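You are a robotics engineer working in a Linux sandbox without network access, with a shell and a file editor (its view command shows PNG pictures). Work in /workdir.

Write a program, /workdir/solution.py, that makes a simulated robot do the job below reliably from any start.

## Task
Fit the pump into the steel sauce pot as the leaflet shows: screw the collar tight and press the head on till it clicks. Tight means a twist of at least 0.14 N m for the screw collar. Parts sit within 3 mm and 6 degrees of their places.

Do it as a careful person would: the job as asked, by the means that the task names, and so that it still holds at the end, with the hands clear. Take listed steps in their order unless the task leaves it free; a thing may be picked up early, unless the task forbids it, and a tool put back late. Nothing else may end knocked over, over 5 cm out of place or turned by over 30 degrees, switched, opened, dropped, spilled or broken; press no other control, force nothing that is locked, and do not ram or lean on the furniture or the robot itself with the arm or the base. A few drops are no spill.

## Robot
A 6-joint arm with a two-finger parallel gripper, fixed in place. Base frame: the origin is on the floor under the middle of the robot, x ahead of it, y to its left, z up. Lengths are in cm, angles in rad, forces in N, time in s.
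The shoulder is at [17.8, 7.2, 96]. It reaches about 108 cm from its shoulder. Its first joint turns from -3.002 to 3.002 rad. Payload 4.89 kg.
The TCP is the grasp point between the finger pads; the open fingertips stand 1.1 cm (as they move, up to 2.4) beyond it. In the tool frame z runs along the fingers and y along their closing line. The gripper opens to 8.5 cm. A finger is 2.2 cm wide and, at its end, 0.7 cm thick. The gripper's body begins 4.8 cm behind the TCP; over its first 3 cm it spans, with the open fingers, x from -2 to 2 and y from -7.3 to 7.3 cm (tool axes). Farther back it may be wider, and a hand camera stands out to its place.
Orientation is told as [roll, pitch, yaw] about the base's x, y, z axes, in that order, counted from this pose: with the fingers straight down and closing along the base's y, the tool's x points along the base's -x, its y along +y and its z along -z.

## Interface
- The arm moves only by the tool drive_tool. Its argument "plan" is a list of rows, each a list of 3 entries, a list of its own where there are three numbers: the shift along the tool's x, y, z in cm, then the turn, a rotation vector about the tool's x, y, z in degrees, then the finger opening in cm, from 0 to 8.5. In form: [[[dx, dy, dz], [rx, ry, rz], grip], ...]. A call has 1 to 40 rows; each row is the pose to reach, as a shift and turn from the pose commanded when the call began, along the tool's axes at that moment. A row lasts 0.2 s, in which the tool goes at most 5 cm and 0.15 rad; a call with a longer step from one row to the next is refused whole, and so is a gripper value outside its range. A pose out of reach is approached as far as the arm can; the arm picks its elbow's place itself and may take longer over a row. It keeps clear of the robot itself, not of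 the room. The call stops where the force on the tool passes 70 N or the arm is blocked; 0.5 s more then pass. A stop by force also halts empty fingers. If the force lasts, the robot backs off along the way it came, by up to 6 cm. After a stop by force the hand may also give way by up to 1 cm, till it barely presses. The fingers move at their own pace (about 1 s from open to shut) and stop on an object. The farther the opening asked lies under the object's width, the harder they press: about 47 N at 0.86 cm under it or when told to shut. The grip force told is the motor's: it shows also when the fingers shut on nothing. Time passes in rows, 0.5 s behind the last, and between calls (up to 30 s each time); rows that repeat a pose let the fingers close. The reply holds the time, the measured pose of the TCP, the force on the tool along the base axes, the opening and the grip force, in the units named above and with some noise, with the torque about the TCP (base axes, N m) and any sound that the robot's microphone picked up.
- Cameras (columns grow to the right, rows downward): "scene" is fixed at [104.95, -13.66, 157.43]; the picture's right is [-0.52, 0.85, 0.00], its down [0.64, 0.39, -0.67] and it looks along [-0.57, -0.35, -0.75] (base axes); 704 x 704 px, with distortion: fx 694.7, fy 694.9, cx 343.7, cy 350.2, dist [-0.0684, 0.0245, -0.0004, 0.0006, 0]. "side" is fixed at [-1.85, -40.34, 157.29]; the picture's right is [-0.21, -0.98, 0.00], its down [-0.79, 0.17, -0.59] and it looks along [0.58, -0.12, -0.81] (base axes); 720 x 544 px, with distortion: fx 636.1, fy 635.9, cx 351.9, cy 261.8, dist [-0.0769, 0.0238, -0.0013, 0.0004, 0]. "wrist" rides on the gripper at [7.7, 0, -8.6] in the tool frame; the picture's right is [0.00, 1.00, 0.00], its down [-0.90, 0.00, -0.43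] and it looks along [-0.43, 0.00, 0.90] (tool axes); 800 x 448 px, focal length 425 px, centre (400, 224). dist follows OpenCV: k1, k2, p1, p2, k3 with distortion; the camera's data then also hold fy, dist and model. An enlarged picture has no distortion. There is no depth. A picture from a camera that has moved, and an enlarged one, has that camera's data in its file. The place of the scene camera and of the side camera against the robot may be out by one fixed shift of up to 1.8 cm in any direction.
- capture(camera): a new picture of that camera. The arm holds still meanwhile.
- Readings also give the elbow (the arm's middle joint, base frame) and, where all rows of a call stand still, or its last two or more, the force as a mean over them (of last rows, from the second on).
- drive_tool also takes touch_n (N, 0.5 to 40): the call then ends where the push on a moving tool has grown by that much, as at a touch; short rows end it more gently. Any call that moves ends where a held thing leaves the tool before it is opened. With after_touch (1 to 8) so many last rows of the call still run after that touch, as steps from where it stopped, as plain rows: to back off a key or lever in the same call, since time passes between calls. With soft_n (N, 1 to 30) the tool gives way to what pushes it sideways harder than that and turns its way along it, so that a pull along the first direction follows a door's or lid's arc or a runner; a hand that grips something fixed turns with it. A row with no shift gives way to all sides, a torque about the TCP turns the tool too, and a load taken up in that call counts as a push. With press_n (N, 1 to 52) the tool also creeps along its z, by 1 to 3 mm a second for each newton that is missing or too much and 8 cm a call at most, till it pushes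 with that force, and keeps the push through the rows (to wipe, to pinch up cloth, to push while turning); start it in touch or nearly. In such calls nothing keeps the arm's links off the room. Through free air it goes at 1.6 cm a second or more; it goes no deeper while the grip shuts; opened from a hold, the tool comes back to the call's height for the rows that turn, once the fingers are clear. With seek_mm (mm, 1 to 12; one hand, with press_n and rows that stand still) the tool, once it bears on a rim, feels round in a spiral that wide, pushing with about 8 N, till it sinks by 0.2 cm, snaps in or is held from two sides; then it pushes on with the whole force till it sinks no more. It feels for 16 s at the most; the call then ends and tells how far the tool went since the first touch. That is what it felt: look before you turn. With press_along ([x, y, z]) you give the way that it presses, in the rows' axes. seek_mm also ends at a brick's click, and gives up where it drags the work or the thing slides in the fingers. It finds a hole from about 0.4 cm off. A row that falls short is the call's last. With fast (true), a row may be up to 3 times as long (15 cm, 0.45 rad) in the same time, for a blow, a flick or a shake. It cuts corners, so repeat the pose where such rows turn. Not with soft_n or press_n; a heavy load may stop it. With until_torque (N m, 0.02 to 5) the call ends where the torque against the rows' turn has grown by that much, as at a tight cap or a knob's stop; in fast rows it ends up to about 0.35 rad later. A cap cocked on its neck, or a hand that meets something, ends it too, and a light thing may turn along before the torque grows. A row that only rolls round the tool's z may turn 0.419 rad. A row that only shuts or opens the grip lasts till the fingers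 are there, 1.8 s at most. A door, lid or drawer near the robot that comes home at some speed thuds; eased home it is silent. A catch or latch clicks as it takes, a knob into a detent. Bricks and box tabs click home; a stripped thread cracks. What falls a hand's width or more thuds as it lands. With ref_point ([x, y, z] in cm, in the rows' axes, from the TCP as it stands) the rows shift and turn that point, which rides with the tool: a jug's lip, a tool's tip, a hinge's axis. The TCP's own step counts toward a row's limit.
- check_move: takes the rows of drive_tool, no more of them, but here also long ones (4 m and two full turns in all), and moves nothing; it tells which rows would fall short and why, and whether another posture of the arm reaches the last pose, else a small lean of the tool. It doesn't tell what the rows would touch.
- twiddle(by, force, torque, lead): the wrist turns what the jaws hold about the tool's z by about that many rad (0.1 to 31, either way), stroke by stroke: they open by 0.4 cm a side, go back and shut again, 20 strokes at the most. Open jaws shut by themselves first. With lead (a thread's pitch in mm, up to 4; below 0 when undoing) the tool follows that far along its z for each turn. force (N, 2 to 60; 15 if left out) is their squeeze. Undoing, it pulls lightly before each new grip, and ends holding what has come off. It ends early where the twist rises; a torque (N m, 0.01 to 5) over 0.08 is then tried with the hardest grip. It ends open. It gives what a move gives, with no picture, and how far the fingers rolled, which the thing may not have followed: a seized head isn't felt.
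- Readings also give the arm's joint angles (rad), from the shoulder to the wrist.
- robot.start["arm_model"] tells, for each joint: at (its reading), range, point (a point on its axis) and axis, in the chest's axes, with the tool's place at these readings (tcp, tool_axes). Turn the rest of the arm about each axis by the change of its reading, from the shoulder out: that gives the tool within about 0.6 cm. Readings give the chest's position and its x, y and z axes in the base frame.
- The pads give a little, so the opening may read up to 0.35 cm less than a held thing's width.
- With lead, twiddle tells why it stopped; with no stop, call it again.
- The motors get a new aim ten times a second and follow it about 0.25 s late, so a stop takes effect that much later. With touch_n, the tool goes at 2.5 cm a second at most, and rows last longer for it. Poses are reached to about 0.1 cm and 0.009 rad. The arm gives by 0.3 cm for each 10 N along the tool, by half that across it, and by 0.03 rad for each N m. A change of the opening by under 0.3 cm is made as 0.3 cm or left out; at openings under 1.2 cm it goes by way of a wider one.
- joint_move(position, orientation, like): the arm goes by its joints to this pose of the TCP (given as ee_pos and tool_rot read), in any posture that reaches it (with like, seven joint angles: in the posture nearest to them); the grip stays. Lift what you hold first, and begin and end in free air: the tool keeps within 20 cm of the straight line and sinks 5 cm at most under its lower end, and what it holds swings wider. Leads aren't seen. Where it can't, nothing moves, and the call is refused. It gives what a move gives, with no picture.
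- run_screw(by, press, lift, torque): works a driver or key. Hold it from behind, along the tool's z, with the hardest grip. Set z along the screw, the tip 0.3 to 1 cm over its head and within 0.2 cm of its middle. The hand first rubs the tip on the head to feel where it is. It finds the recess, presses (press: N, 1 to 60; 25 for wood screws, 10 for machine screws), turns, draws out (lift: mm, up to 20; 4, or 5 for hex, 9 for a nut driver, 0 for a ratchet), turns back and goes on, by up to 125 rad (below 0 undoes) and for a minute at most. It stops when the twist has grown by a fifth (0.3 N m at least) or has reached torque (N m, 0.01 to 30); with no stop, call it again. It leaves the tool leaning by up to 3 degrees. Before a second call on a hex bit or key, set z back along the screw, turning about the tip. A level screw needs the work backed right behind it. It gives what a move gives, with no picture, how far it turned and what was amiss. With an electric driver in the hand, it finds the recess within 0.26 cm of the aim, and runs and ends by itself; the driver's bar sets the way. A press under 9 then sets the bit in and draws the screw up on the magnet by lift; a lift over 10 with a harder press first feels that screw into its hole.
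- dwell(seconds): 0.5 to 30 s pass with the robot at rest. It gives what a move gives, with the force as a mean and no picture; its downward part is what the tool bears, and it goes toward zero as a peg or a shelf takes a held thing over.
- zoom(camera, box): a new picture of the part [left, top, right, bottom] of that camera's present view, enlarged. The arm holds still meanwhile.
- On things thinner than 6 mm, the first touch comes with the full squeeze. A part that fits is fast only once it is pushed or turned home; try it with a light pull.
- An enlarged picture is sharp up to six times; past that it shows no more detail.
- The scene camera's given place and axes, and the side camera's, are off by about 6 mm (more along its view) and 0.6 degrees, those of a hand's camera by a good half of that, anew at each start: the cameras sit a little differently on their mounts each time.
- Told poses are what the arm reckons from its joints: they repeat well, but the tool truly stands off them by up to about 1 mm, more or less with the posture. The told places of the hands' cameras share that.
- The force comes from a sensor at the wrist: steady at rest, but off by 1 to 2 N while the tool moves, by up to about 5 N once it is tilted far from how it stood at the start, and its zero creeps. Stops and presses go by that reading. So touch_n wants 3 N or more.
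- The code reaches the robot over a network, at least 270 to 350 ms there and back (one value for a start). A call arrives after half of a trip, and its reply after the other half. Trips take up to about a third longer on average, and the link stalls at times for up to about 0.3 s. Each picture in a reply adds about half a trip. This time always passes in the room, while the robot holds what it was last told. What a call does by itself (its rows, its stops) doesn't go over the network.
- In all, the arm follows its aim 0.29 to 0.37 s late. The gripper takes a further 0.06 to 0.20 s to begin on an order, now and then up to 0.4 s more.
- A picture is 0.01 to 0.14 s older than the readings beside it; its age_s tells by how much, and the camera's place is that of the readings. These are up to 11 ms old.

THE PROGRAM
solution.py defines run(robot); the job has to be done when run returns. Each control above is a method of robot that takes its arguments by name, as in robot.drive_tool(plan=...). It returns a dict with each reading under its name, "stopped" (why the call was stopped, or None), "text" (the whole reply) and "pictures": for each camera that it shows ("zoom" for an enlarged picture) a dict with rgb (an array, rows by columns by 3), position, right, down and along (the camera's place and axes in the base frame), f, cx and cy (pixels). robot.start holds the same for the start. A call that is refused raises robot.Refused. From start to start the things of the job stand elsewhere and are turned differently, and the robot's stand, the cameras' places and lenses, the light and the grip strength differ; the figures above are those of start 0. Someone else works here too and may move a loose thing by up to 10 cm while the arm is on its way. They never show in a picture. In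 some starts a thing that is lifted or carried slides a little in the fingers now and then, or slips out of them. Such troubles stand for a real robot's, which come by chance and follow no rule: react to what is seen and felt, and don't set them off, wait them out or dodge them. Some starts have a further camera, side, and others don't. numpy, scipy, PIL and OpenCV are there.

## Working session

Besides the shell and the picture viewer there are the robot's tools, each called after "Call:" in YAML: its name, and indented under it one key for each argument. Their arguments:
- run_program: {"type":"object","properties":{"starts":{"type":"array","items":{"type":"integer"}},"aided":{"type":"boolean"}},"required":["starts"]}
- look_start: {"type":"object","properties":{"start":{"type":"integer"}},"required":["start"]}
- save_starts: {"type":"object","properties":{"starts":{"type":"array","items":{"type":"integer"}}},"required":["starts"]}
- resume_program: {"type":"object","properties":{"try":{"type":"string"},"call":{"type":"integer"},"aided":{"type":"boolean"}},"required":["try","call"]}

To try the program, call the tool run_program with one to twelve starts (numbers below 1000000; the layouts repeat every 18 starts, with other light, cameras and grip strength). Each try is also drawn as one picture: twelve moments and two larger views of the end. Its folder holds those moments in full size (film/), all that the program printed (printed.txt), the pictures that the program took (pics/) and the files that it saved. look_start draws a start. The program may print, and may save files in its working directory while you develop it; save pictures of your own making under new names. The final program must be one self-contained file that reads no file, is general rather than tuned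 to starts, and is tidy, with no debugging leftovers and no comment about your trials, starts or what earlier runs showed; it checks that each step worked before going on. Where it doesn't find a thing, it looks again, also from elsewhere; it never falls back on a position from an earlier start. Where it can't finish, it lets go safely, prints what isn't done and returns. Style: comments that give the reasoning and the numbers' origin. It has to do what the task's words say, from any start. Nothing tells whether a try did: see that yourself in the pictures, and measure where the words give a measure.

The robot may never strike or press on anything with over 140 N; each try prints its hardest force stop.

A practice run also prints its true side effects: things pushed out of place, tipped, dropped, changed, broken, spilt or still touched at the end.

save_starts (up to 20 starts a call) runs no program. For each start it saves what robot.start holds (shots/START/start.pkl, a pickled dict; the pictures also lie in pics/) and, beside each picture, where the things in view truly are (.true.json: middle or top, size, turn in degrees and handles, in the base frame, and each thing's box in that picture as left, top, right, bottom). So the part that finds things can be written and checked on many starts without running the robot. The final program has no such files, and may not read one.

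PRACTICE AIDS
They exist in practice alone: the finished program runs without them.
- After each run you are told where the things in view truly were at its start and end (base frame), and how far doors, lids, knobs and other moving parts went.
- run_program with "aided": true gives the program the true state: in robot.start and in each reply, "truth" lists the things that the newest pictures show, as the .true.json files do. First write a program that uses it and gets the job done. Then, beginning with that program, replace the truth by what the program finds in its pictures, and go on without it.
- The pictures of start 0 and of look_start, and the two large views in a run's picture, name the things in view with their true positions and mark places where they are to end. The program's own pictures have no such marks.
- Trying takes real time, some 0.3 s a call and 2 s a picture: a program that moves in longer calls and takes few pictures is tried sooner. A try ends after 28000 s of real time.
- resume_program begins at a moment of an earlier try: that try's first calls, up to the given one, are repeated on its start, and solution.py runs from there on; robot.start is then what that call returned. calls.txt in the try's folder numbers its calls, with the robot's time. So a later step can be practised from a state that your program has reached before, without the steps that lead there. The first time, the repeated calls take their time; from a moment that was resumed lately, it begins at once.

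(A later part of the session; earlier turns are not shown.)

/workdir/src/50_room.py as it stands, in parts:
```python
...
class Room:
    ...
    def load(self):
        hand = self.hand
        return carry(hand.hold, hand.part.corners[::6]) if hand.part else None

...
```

```bash
cd /workdir && ls runs/029_start3609 runs/029_start3609/*/ | head -40; cat src/50_room.py
```

```text
runs/029_start3609:
calls.txt
film
film.png
pics
printed.txt
solution.py

runs/029_start3609/film/:
00_0s.png
01_0s.png
02_5s.png
03_5s.png
04_11s.png
05_11s.png
06_16s.png
07_16s.png
08_21s.png
09_21s.png
10_24s.png
11_24s.png

runs/029_start3609/pics/:
000_scene.json
000_scene.png
000_side.json
000_side.png
000_wrist.json
000_wrist.png

# --------------------------------------------------------------------------------------
# The room: what stands where, and how much space that leaves.
# --------------------------------------------------------------------------------------

class Clutter:
    """All that isn't modelled (leaflets, other people's things, walls), as a height map of
    1 cm cells. A ray that ends on bare table has passed through empty space; whatever hides
    the table from every view is taken to be as tall as the rays allow."""

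    SPAN = 120                         # round the shoulder: all that the hand can get to
    LEVELS = np.arange(0, 30, 2.0)     # the tallest thing on the table, a leaflet, is 26.5 cm

    def __init__(self, arm, table):
        self.arm, self.corner = arm, np.r_[arm.shoulder[:2] - self.SPAN, table]
        self.count = 2 * self.SPAN
        rows, columns = np.mgrid[:self.count, :self.count]
        self.cells = self.corner + np.stack([columns, rows, 0 * rows], -1)
        self.clear = np.zeros((len(self.LEVELS), self.count, self.count), bool)
        self.bare, self.doubted, self.seen = np.zeros((3, self.count, self.count), bool)
        self.field = self.inset = None

    def carve(self, view, known):
        def on_map(mask, level=0):
            return view.plan(mask.astype(np.uint8), self.corner + level * UP, self.count, 1) > 0

        hulls = [hull for thing in known for hull in thing.hulls(thing.pose)]
        covered = cv2.dilate(view.mask(hulls), disc(5))       # the pot's wall mirrors the table
        table = ((blur(view.paint["table"], 1.5) > 0.5) & view.free) * (1 - covered)
        _, labels, sizes, _ = cv2.connectedComponentsWithStats(table)
        table *= sizes[labels, cv2.CC_STAT_AREA] > 3000       # not the leaflet's blue boxes
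        modelled = cv2.dilate(covered, disc(17)) > table
        explained = np.maximum(table, modelled) * view.free
        explained = cv2.erode(cv2.morphologyEx(explained, cv2.MORPH_CLOSE, disc(7)), disc(5)) > 0
        # What lies behind a modelled thing stays unknown.
        telling = (cv2.erode(view.free.astype(np.uint8), disc(25), borderValue=0) > 0) & ~modelled
        self.bare |= on_map(table) & (unit(view.camera[:3, 3] - self.cells)[..., 2] > 0.45)
        self.doubted |= on_map(telling & ~explained)
        self.seen |= on_map(telling)
        for clear, level in zip(self.clear, self.LEVELS):
            if self.corner[2] + level < view.camera[2, 3] - 3:
                clear |= on_map(explained & ~modelled, level)
        feet = fill(self.bare.shape, [(hull - self.corner)[:, :2] for hull in hulls])
        self.clear[0] |= cv2.dilate(feet, disc(3)) > 0
        self.field = self.inset = None

    def doubt(self, point):
        """No table was felt there."""
        self.doubted |= norm((self.cells - point)[..., :2]) < 8
        self.inset = None

    def sure_table(self):
        """The floor in the table's shade can have its tone, but not from every side. So this is
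        the largest patch of bare cells that no view doubts."""
        patches, _ = ndimage.label(ndimage.binary_opening(self.bare & ~self.doubted, iterations=2))
        return patches == np.bincount(patches[patches > 0], minlength=2)[1:].argmax() + 1

    @staticmethod
    def inset_of(mask):
        """How far each cell lies inside the mask's convex hull."""
        hull = fill(mask.shape, [np.argwhere(mask)[:, ::-1]] if mask.any() else [])
        return ndimage.distance_transform_edt(hull) - ndimage.distance_transform_edt(1 - hull)

    def table_inset(self, points):
        """How far inside the table's edge the points lie."""
        if self.inset is None:
            self.inset = self.inset_of(self.sure_table())
        return self.look_up(self.inset, (points - self.corner)[..., 1::-1])

    def within_large(self, point):
        """Whether the point lies in something over 9 cm wide; leaflets show pictures of parts."""
        hidden = ~self.clear[0] & self.seen & (self.inset_of(self.bare) > 0)
        large = ndimage.binary_opening(hidden, disc(9)).astype(float)
        return self.look_up(large, (point - self.corner)[None, 1::-1])[0] > 0.1

    def straight_foot(self, length, near):
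        """Where the table best ends at a straight edge of that length, as seen from the robot:
        a pose in the edge's middle, with y toward what stands there."""
        hidden = (self.seen & ~self.clear[0]).astype(np.float32) - self.bare
        window = self.cells[:61, :61] - self.cells[30, 30]
        outward, best = self.arm.out_from_shoulder(near)[0], (-np.inf, None)
        for yaw in outward - np.pi / 2 + np.radians(np.arange(-90, 90, 2)):
            x, y, _ = np.moveaxis(carry(spin(-yaw), window), -1, 0)
            inside = (abs(x) < length / 2) & (abs(y - 2) < 2)
            around = (abs(x) < length / 2 + 3) & (abs(y - 0.5) < 3.5) & ~inside
            scores = cv2.filter2D(hidden, -1, inside / inside.sum() - around / around.sum())
            scores[norm(self.cells - near) > length] = -np.inf
            if scores.max() > best[0]:
                best = scores.max(), shift(self.cells.reshape(-1, 3)[scores.argmax()]) @ spin(yaw)
        return best[1]

    @staticmethod
    def look_up(grid, indices):
        return ndimage.map_coordinates(grid, np.moveaxis(indices, -1, 0), order=1, mode="nearest")

    def distance(self, points):
        if self.field is None:
            inset = self.inset_of(ndimage.binary_opening(self.bare, iterations=2))
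            height = np.where(self.clear[0], -1, (~self.clear * self.LEVELS[:, None, None]).max(0))
            # Narrow gaps between the pictures are taken to be like what lies next to them.
            gap, nearest = ndimage.distance_transform_edt(~self.seen, return_indices=True)
            beside = np.minimum(height, height[tuple(nearest)])
            height = np.where((inset > 0) & (gap < 10), beside, height)
            # Far beyond the table there may be a wall; between it and the robot there is floor.
            height[inset < -14] = 100
            azimuth, reach = self.arm.out_from_shoulder(self.cells)
            sector, edge = (np.degrees(azimuth) // 2).astype(int), np.full(180, np.inf)
            sure, top = self.sure_table(), self.table_inset(self.cells) > 0
            np.minimum.at(edge, sector[sure], reach[sure])
            between = self.inset_of(top | (reach < 45)) > 0
            floor = ndimage.binary_erosion(between & (~top | (reach < edge[sector])))
            height[ndimage.binary_dilation(floor, disc(9))] = -1
            solid = np.arange(0, 60, 2.0)[:, None, None] <= height
            self.field = (ndimage.distance_transform_edt(~solid, (2, 1, 1))
                          - ndimage.distance_transform_edt(solid, (2, 1, 1)) - 0.5)
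        return self.look_up(self.field, (points - self.corner)[..., ::-1] / [2, 1, 1])


class Room:
    def __init__(self, hand):
        self.hand, self.arm = hand, hand.arm
        self.pot, self.stand, self.leaflet = make_pot(), make_stand(), make_leaflet()
        self.parts = make_parts()
        self.pump = (self.pot, *self.parts)
        self.table = self.clutter = None

    def things(self, *without):
        """Those whose place is known, but for the held one and those named."""
        return [thing for thing in (self.stand, self.leaflet, *self.pump) if thing.pose is not None
                and thing is not self.hand.part and thing not in without]

    def place_pot(self, pose):
        """What is fitted goes along with the pot."""
        for part in self.parts:
            if part.fitted:
                part.pose = shift((pose - self.pot.pose)[:3, 3]) @ part.pose
        self.pot.pose = pose

    def seat_of(self, part):
        return shift(self.pot.pose[:3, 3] + part.seat * UP)

    def over_pot(self, part, within=POT_RADIUS):
        return part.pose is not None and norm((part.centre - self.pot.centre)[:2]) < within

    def distance(self, points, without=()):
        """From the points to the modelled things, up to 10 cm."""
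        nearest = np.full(points.shape[:-1], 10.0)
        for thing in self.things(*without):
            close = norm(points - thing.centre) < thing.size + 10
            nearest[close] = np.minimum(nearest[close], thing.distance(points[close], thing.pose))
        return nearest

    def clearance(self, tools, opening, without=(), load=None, flat=1.0):
        """The least gap (cm) round hand, arm and load (points in the tool frame) at each tool
        pose; -inf out of reach. The table is known best: the gap over it counts `flat` times."""
        joints = self.arm.joints(tools)
        reached = np.isfinite(joints).all(-1)
        gaps = np.full(len(tools), -np.inf)
        tools, joints = tools[reached], joints[reached]
        fine, coarse = hand_points(round(float(opening), 1))
        fine = fine if load is None else np.r_[fine, load]
        least = np.full(len(tools), 10.0)
        # The coarse points lie 2.2 cm apart, so a thin stem may come 0.7 cm nearer than they tell.
        for points, slack in ((carry(tools, fine), 0), (carry(tools, coarse), 0.7),
                              (self.arm.links(joints), Arm.LINK_RADIUS)):
            around = [box.distance(points) - slack for box in Arm.BODY]
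            if self.clutter and len(tools):
                around += [self.distance(points, without) - slack,
                           self.clutter.distance(points) - slack,
                           flat * (points[..., 2] - self.table - slack)]
            least = np.minimum(least, np.min(around, (0, 2), initial=10))
        gaps[reached] = least
        return gaps

    def load(self):
        hand = self.hand
        return carry(hand.hold, hand.part.corners[::6]) if hand.part else None

    def detours(self, ends):
        """Joint angles to pass between two tool poses: none, then the two ends lifted and drawn
        in ever more, and at last by way of an upright hand high over the work."""
        yield np.zeros((0, 6))
        inward = -heading(self.arm.out_from_shoulder(ends[:, :3, 3])[0])
        lifted = []
        for rise, pull in itertools.product((4, 8, 13, 19, 26, 35), (0, 0.4, 0.8)):
            lifts = np.maximum(ends[:, 2, 3].min() + rise - ends[:, 2, 3], rise / 3)
            lifted.append(self.arm.joints(shift(lifts[:, None] * (UP + pull * inward)) @ ends))
            yield lifted[-1]
        for first, last in lifted if self.pot.pose is not None else ():
            aloft = self.arm.joints(self.aloft(self.pot.centre))
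            yield np.array([first, np.r_[aloft[:5], (first[5] + last[5]) / 2], last])

    def aloft(self, point):
        """An upright tool pose in that direction, 7 cm over the tallest thing on the table."""
        azimuth = self.arm.out_from_shoulder(point)[0]
        place = self.arm.shoulder + 50 * heading(azimuth)
        return shift(np.r_[place[:2], self.table + 36]) @ spin(azimuth) @ DOWN

    def route(self, goal, opening):
        """Joint angles, close together, along the first clear way to the goal."""
        ends, best = np.array([self.hand.pose, goal]), (-np.inf, None)
        for between in self.detours(ends):
            stops = np.r_[[self.hand.joints], between, [self.arm.joints(goal)]]
            if not np.isfinite(stops).all():
                continue
            turns = abs(np.diff(stops, axis=0))
            counts = (turns.max(1) / 0.06 + turns[:, :3].max(1) / 0.025).astype(int) + 2
            path = np.concatenate([np.linspace(*leg) for leg in zip(stops, stops[1:], counts)])
            tools = self.arm.pose(path)
            gaps = self.clearance(tools, opening, load=self.load())
            gaps[~np.isfinite(gaps)] = 0 if len(between) else -1
            # 2 cm on the way; next to the ends no more than they have themselves.
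            away = norm(tools[:, None, :3, 3] - ends[:, :3, 3])
            spare = (gaps - np.minimum((gaps[[0, -1]] - 0.25 + 0.15 * away).min(1), 2.0)).min()
            if spare >= 0:
                return path
            best = max(best, (spare, path), key=lambda entry: entry[0])
        if best[0] < -1.2:
            raise Setback("there is no clear way for the arm")
        return best[1]

    def go(self, goal, opening=None):
        hand = self.hand
        opening = min(hand.opening, OPEN) if opening is None else opening
        path = self.route(goal, max(opening, hand.opening))
        if not hand.part:
            hand.order = opening
        hand.sweep(path)

    def viewpoint(self, points, distance, preference, without=(), yaw=0.0, side=0):
        """A tool pose from which the camera sees the points, at about that distance.
        preference(tools, directions from the points to the camera) gives each a cost;
        side puts the points in the picture's left (-1), middle or right (1)."""
        hand, target = self.hand, np.mean(points, 0)
        # The fingers fill the picture's lower third, and a held part its middle.
        aims = unit([[0.45 * each, -0.14, 1] for each in ((-1, 1) if hand.part else (side,))])
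        grid = np.array(list(itertools.product(
            circle_steps(16), np.radians([-50, -35, -15, 0, 15, 30]), np.radians([-25, 0, 25]),
            (1, 1.3, 1.7), range(len(aims)))))
        tools = spin(yaw + grid[:, 0]) @ DOWN @ turn(np.c_[grid[:, 2], -grid[:, 1], 0 * grid[:, 0]])
        cameras = tools @ hand.eye.mount
        directions = -np.einsum("nij,nj->ni", cameras[:, :3, :3], aims[grid[:, 4].astype(int)])
        places = target + directions * distance * grid[:, 3:4]
        tools[:, :3, 3] = places - cameras[:, :3, 3]
        costs = (preference(tools, directions) + 1.2 * (grid[:, 3] - 1)
                 + 0.12 * abs(self.arm.joints(tools) - hand.joints).max(1))
        costs += hand.misgiving(tools)
        order = [k for k in np.argsort(costs) if np.isfinite(costs[k]) and directions[k, 2] > 0.45]
        best = (np.inf, None)
        for first in range(0, len(order), 30):
            batch = order[first:first + 30]
            if costs[batch[0]] > best[0]:
                break
            opening = hand.opening if hand.part else OPEN
            gaps = self.clearance(tools[batch], opening, load=self.load())
            rays = (points[:, None] + np.linspace(0.08, 1, 16)[:, None]
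                    * (places[batch][:, None, None] - points[:, None]))
            passes = np.minimum(self.distance(rays, without), self.clutter.distance(rays) + 1)
            hidden = (passes.min(-1) < 0.1).mean(1)
            totals = costs[batch] + 2 * hidden + 0.2 * ramp(-gaps, -4, -1.5)
            totals[gaps <= 1.5] = np.inf
            if totals.min() < best[0]:
                best = totals.min(), tools[batch[totals.argmin()]]
        if best[1] is None:
            raise Setback("there is no room for the camera")
        return best[1]

    def free_spots(self, part):
        """Two places on bare table to lay the part: roomy, well within reach, off the edge."""
        clutter = self.clutter
        cells = clutter.cells[clutter.sure_table()][::3]
        reach = self.arm.out_from_shoulder(cells)[1]
        space = np.min([clutter.distance(cells + 2 * UP), 0.8 * clutter.table_inset(cells)]
                       + [thing.distance(cells + UP, thing.pose) for thing in self.things(part)], 0)
        merit = (np.minimum(space, 13) - 0.3 * np.maximum(abs(reach - 62) - 12, 0)
                 - 0.04 * norm(cells - part.centre))
        first = cells[merit.argmax()]
        return first, cells[(merit - 100 * (norm(cells - first) < 9)).argmax()]
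```

```bash
cd /workdir && python3 - <<'E'
import pickle,glob,numpy as np
np.set_printoptions(precision=2,suppress=True,linewidth=200)
for f in sorted(glob.glob('shots/*/start.pkl'),key=lambda s:int(s.split('/')[1])):
    s=pickle.load(open(f,'rb'))
    m=s['arm_model']
    print(f.split('/')[1],int(f.split('/')[1])%18,s['ee_pos'],s['tool_rot'],s['joint angles'],s['chest position'],np.array(m['point'][0]), np.array(s['chest axes']).ravel()[[0,1,4,8]])
s=pickle.load(open('shots/3609/start.pkl','rb'))
print(s['arm_model']); print(s['text'] if 'text' in s else s.keys())
E
```

```text
0 0 [42.42, -34.23, 107.22] [0.0, -0.002, 0.0] [-1.026, -0.01, 0.0, 1.763, 1.754, 1.569, -1.026] [0.0, -0.0, 96.0] [6. 0. 0.] [1. 0. 1. 1.]
1 1 [33.72, -36.4, 105.75] [-0.002, 0.0, 0.002] [-1.216, -0.108, 0.0, 1.892, 1.785, 1.571, -1.218] [0.01, 0.0, 96.0] [6. 0. 0.] [1. 0. 1. 1.]
2 2 [46.44, -16.64, 105.64] [0.0, 0.0, 0.002] [-0.702, -0.159, 0.0, 1.937, 1.778, 1.571, -0.702] [-0.01, -0.01, 95.99] [6. 0. 0.] [1. 0. 1. 1.]
3 3 [8.37, -45.41, 107.14] [-0.002, 0.0, 0.0] [-1.819, -0.122, 0.0, 1.869, 1.749, 1.569, -1.817] [0.0, -0.0, 95.99] [6. 0. 0.] [1. 0. 1. 1.]
4 4 [49.5, -0.19, 101.75] [0.0, 0.0, 0.0] [-0.318, -0.14, 0.0, 2.025, 1.885, 1.571, -0.318] [0.0, 0.01, 96.01] [6. 0. 0.] [1. 0. 1. 1.]
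5 5 [3.77, 46.41, 102.67] [0.0, 0.0, 0.0] [1.326, -0.07, 0.0, 1.939, 1.869, 1.571, 1.326] [0.0, -0.01, 95.98] [6. 0. 0.] [1. 0. 1. 1.]
6 6 [-1.33, -48.05, 107.77] [0.0, 0.0, 0.0] [-2.002, -0.045, 0.0, 1.784, 1.738, 1.571, -2.002] [-0.0, 0.0, 95.99] [6. 0. 0.] [1. 0. 1. 1.]
7 7 [53.8, 15.7, 100.9] [0.003, 0.002, 0.002] [0.045, 0.038, 0.0, 1.88, 1.916, 1.567, 0.045] [0.0, -0.01, 96.01] [6. 0. 0.] [1. 0. 1. 1.]
8 8 [45.11, 35.05, 106.26] [0.0, 0.0, 0.0] [0.473, 0.056, 0.0, 1.719, 1.775, 1.571, 0.473] [-0.0, -0.01, 96.0] [6. 0. 0.] [1. 0. 1. 1.]
9 9 [21.56, -39.32, 102.55] [0.0, 0.0, 0.0] [-1.517, -0.178, 0.0, 2.035, 1.857, 1.571, -1.517] [0.0, 0.01, 95.99] [6. 0. 0.] [1. 0. 1. 1.]
10 10 [55.99, 3.27, 108.62] [0.0, -0.002, 0.0] [-0.206, -0.012, 0.0, 1.73, 1.717, 1.571, -0.206] [0.01, 0.01, 96.0] [6. 0. 0.] [1. 0. 1. 1.]
11 11 [55.48, 7.94, 108.48] [0.0, -0.002, 0.002] [-0.112, -0.012, 0.0, 1.731, 1.721, 1.571, -0.112] [-0.01, -0.01, 95.99] [6. 0. 0.] [1. 0. 1. 1.]
12 12 [58.95, 20.03, 107.06] [0.0, -0.002, 0.0] [0.122, 0.15, 0.0, 1.593, 1.745, 1.571, 0.124] [-0.0, 0.01, 96.02] [6. 0. 0.] [1. 0. 1. 1.]
13 13 [8.95, 61.0, 109.46] [0.0, 0.0, 0.001] [1.302, 0.251, 0.0, 1.41, 1.66, 1.571, 1.3] [0.01, 0.01, 95.99] [6. 0. 0.] [1. 0. 1. 1.]
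14 14 [31.57, -35.69, 104.05] [0.0, 0.0, 0.0] [-1.26, -0.145, 0.0, 1.969, 1.824, 1.571, -1.258] [-0.01, 0.01, 96.0] [6. 0. 0.] [1. 0. 1. 1.]
15 15 [48.9, 35.76, 105.53] [0.0, 0.002, 0.0] [0.452, 0.14, 0.0, 1.646, 1.785, 1.569, 0.452] [0.01, -0.0, 96.01] [6. 0. 0.] [1. 0. 1. 1.]
16 16 [32.68, 29.0, 101.16] [0.0, 0.001, 0.0] [0.48, -0.244, 0.0, 2.124, 1.878, 1.571, 0.48] [-0.0, 0.01, 95.99] [6. 0. 0.] [1. 0. 1. 1.]
17 17 [26.35, 57.29, 108.48] [0.0, 0.0, 0.0] [1.007, 0.246, 0.0, 1.44, 1.686, 1.571, 1.007] [0.01, 0.0, 95.99] [6. 0. 0.] [1. 0. 1. 1.]
18 0 [45.09, -45.92, 111.59] [0.0, 0.0, 0.0] [-1.089, 0.229, 0.0, 1.382, 1.611, 1.571, -1.089] [-0.0, -0.0, 95.99] [6. 0. 0.] [1. 0. 1. 1.]
19 1 [41.16, -35.6, 107.62] [-0.001, 0.0, 0.0] [-1.063, -0.01, 0.0, 1.752, 1.744, 1.571, -1.063] [-0.01, -0.0, 95.99] [6. 0. 0.] [1. 0. 1. 1.]
20 2 [11.18, -51.18, 110.39] [0.0, 0.0, 0.0] [-1.733, 0.016, 0.0, 1.655, 1.67, 1.571, -1.733] [0.01, -0.01, 96.02] [6. 0. 0.] [1. 0. 1. 1.]
21 3 [41.17, -43.28, 111.08] [-0.002, -0.002, 0.0] [-1.131, 0.117, 0.0, 1.529, 1.648, 1.571, -1.131] [-0.0, 0.01, 96.01] [6. 0. 0.] [1. 0. 1. 1.]
22 4 [51.84, -30.37, 108.75] [0.0, 0.0, 0.0] [-0.833, 0.105, 0.0, 1.602, 1.707, 1.571, -0.831] [0.01, -0.0, 95.99] [6. 0. 0.] [1. 0. 1. 1.]
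23 5 [26.16, 37.7, 105.25] [0.0, 0.0, -0.002] [0.761, -0.182, 0.0, 1.967, 1.785, 1.569, 0.761] [-0.01, 0.01, 95.99] [6. 0. 0.] [1. 0. 1. 1.]
24 6 [1.86, -54.36, 108.58] [-0.002, 0.0, -0.002] [-1.895, 0.094, 0.0, 1.618, 1.714, 1.571, -1.894] [-0.01, 0.0, 95.99] [6. 0. 0.] [1. 0. 1. 1.]
25 7 [40.82, 49.38, 107.65] [0.0, 0.002, 0.0] [0.733, 0.241, 0.0, 1.468, 1.709, 1.571, 0.733] [0.01, -0.0, 96.0] [6. 0. 0.] [1. 0. 1. 1.]
26 8 [-0.67, 48.43, 105.38] [0.0, 0.0, 0.0] [1.429, -0.028, 0.0, 1.827, 1.801, 1.571, 1.431] [0.01, 0.0, 96.02] [6. 0. 0.] [1. 0. 1. 1.]
27 9 [15.42, -45.44, 110.31] [0.0, 0.0, 0.0] [-1.66, -0.108, 0.0, 1.775, 1.667, 1.571, -1.66] [-0.0, 0.0, 95.99] [6. 0. 0.] [1. 0. 1. 1.]
28 10 [39.12, -36.6, 106.35] [0.0, -0.001, 0.0] [-1.11, -0.021, 0.0, 1.796, 1.775, 1.571, -1.11] [0.01, 0.0, 96.0] [6. 0. 0.] [1. 0. 1. 1.]
29 11 [-0.9, 55.44, 111.08] [0.002, 0.0, 0.002] [1.452, 0.12, 0.0, 1.525, 1.648, 1.571, 1.452] [-0.0, -0.01, 96.0] [6. 0. 0.] [1. 0. 1. 1.]
30 12 [29.08, 38.19, 107.66] [0.0, 0.0, 0.0] [0.723, -0.145, 0.0, 1.874, 1.73, 1.571, 0.723] [-0.01, -0.0, 96.0] [6. 0. 0.] [1. 0. 1. 1.]
31 13 [33.68, 48.81, 106.11] [0.0, 0.0, 0.0] [0.813, 0.143, 0.0, 1.627, 1.77, 1.571, 0.813] [-0.01, -0.0, 95.99] [6. 0. 0.] [1. 0. 1. 1.]
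32 14 [35.52, -38.57, 107.72] [0.0, 0.0, 0.0] [-1.196, -0.045, 0.0, 1.784, 1.737, 1.571, -1.196] [-0.0, 0.0, 95.98] [6. 0. 0.] [1. 0. 1. 1.]
33 15 [29.42, 42.43, 111.7] [0.0, 0.0, 0.0] [0.785, -0.059, 0.0, 1.695, 1.635, 1.571, 0.785] [0.0, 0.01, 95.99] [6. 0. 0.] [1. 0. 1. 1.]
34 16 [34.98, 29.71, 103.39] [0.0, 0.0, 0.0] [0.469, -0.204, 0.0, 2.033, 1.827, 1.571, 0.469] [-0.03, 0.01, 96.01] [6. 0. 0.] [1. 0. 1. 1.]
35 17 [18.84, 47.9, 106.91] [-0.002, 0.0, 0.0] [1.035, -0.017, 0.0, 1.777, 1.759, 1.571, 1.035] [0.01, -0.0, 95.99] [6. 0. 0.] [1. 0. 1. 1.]
1004 14 [36.77, -38.98, 101.19] [-0.003, 0.001, 0.002] [-1.175, 0.019, 0.0, 1.892, 1.915, 1.574, -1.176] [0.01, 0.01, 96.0] [6. 0. 0.] [1. 0. 1. 1.]
3602 2 [55.68, -17.77, 101.81] [-0.002, 0.0, -0.002] [-0.6, 0.089, 0.0, 1.801, 1.892, 1.571, -0.599] [-0.0, 0.01, 96.01] [6. 0. 0.] [1. 0. 1. 1.]
3609 9 [-11.46, -76.78, 98.81] [-0.002, 0.0, 0.0] [-1.965, 0.738, 0.0, 0.946, 1.684, 1.571, -1.965] [0.0, -0.0, 96.0] [6. 0. 0.] [ 1. -0.  1.  1.]
20000 2 [18.05, -45.79, 107.2] [0.0, 0.0, 0.0] [-1.6, -0.075, 0.0, 1.824, 1.749, 1.571, -1.6] [-0.01, 0.0, 95.98] [6. 0. 0.] [1. 0. 1. 1.]
20001 3 [54.27, -21.37, 106.66] [-0.002, 0.0, 0.0] [-0.674, 0.061, 0.0, 1.705, 1.766, 1.571, -0.674] [0.0, 0.01, 96.0] [6. 0. 0.] [1. 0. 1. 1.]
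20002 4 [8.18, -49.01, 107.75] [0.0, 0.0, 0.0] [-1.803, -0.035, 0.0, 1.772, 1.738, 1.571, -1.803] [-0.01, 0.0, 96.01] [6. 0. 0.] [1. 0. 1. 1.]
20003 5 [28.35, 47.98, 105.67] [-0.001, 0.0, 0.002] [0.88, 0.07, 0.0, 1.721, 1.791, 1.571, 0.878] [0.0, 0.0, 96.01] [6. 0. 0.] [1. 0. 1. 1.]
20004 6 [45.3, -24.03, 107.55] [0.002, 0.002, 0.0] [-0.843, -0.108, 0.0, 1.845, 1.735, 1.571, -0.843] [0.0, -0.01, 95.99] [6. 0. 0.] [1. 0. 1. 1.]
20005 7 [20.42, 58.05, 106.29] [0.0, 0.0, 0.0] [1.101, 0.23, 0.0, 1.517, 1.747, 1.571, 1.101] [-0.01, -0.01, 96.01] [6. 0. 0.] [1. 0. 1. 1.]
20006 8 [44.75, 23.3, 104.44] [0.0, 0.0, 0.0] [0.241, -0.113, 0.0, 1.932, 1.817, 1.571, 0.239] [-0.01, 0.0, 96.0] [6. 0. 0.] [1. 0. 1. 1.]
20007 9 [59.56, -23.96, 109.77] [0.0, 0.0, 0.0] [-0.651, 0.192, 0.0, 1.475, 1.667, 1.571, -0.651] [0.02, -0.0, 96.01] [6. 0. 0.] [ 1. -0.  1.  1.]
20008 10 [41.83, -43.1, 102.06] [-0.002, 0.0, 0.001] [-1.119, 0.164, 0.0, 1.709, 1.874, 1.571, -1.121] [0.0, -0.02, 96.01] [6. 0. 0.] [1. 0. 1. 1.]
20009 11 [19.35, 58.7, 108.55] [0.0, 0.0, 0.0] [1.122, 0.23, 0.0, 1.457, 1.689, 1.571, 1.122] [-0.01, 0.01, 96.01] [6. 0. 0.] [1. 0. 1. 1.]
20010 12 [54.02, 11.14, 105.88] [0.0, 0.0, 0.0] [-0.047, -0.019, 0.0, 1.806, 1.787, 1.571, -0.047] [-0.01, 0.0, 96.02] [6. 0. 0.] [1. 0. 1. 1.]
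20011 13 [53.38, 17.13, 102.52] [0.0, 0.0, 0.0] [0.077, 0.028, 0.0, 1.848, 1.874, 1.571, 0.079] [0.01, -0.0, 96.01] [6. 0. 0.] [1. 0. 1. 1.]
20012 14 [-1.66, -49.11, 106.06] [-0.002, 0.002, 0.0] [-1.998, -0.012, 0.0, 1.794, 1.784, 1.571, -2.0] [0.01, -0.0, 96.01] [6. 0. 0.] [1. 0. 1. 1.]
20013 15 [28.81, 55.5, 104.42] [0.0, -0.002, 0.0] [0.955, 0.243, 0.0, 1.552, 1.794, 1.573, 0.955] [0.01, -0.0, 96.0] [6. 0. 0.] [1. 0. 1. 1.]
20014 16 [8.54, 44.54, 106.43] [-0.002, 0.0, 0.0] [1.208, -0.14, 0.0, 1.901, 1.761, 1.571, 1.21] [-0.01, 0.02, 96.01] [6. 0. 0.] [1. 0. 1. 1.]
20015 17 [13.36, 42.5, 110.13] [0.0, 0.001, 0.002] [1.082, -0.19, 0.0, 1.848, 1.656, 1.569, 1.082] [-0.02, -0.01, 95.98] [6. 0. 0.] [1. 0. 1. 1.]
20016 0 [24.85, -47.32, 103.86] [0.0, 0.0, 0.0] [-1.457, 0.031, 0.0, 1.808, 1.84, 1.571, -1.457] [-0.01, 0.01, 96.0] [6. 0. 0.] [1. 0. 1. 1.]
20017 1 [46.03, -27.11, 106.7] [0.0, 0.0, 0.0] [-0.876, -0.049, 0.0, 1.812, 1.765, 1.571, -0.876] [0.01, 0.01, 96.01] [6. 0. 0.] [1. 0. 1. 1.]
50009 5 [9.71, 54.21, 104.34] [0.002, 0.0, 0.0] [1.253, 0.11, 0.0, 1.71, 1.822, 1.571, 1.253] [-0.0, -0.01, 96.0] [6. 0. 0.] [1. 0. 1. 1.]
{'at': [-1.96524, 0.73845, 0.0, 0.94527, 1.68459, 1.56992, -1.96489], 'range': [[-2.96706, 2.96706], [-1.65806, 1.95477], [0.0, 0.0], [0.03491, 2.86234], [-1.15192, 4.76475], [-2.96706, 2.96706], [-3.05433, 3.05433]], 'point': [[6.0, 0.0, 0.0], [18.74, -5.3, 0.0], [18.74, -5.3, 0.0], [-4.35, -26.68, 31.43], [-19.31, -62.64, 27.01], [-7.59, -67.52, 27.01], [-11.43, -76.76, 17.02]], 'axis': [[0.0, 0.0, 1.0], [0.9232, -0.3843, 0.0], [0.0, 0.0, 0.0], [0.9232, -0.3843, 0.0], [-0.9232, 0.3843, 0.0], [0.3843, 0.9232, -0.0008], [0.0005, -0.001, -1.0]], 'slides': [False, False, False, False, False, False, False], 'tcp': [-11.42, -76.78, 2.81], 'tool_axes': [[-1.0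, 0.0003, -0.0005], [0.0003, 1.0, -0.001], [0.0005, -0.001, -1.0]]}
clock: 0.0
ee_pos: [-11.46, -76.78, 98.81]
tool_rot: [-0.002, 0.0, 0.0]
ft_force: [0.0, 0.0, 0.0]
ft_torque: [0.0, 0.0, 0.0]
gripper_width: 8.51
finger_force: 0.0
joint angles: [-1.965, 0.738, 0.0, 0.946, 1.684, 1.571, -1.965]
elbow: [-4.4, -26.71, 127.4]
chest position: [0.0, -0.0, 96.0]
chest axes: [[1.0, -0.0002, 0.0], [0.0002, 1.0, 0.0], [0.0, 0.0, 1.0]]
```

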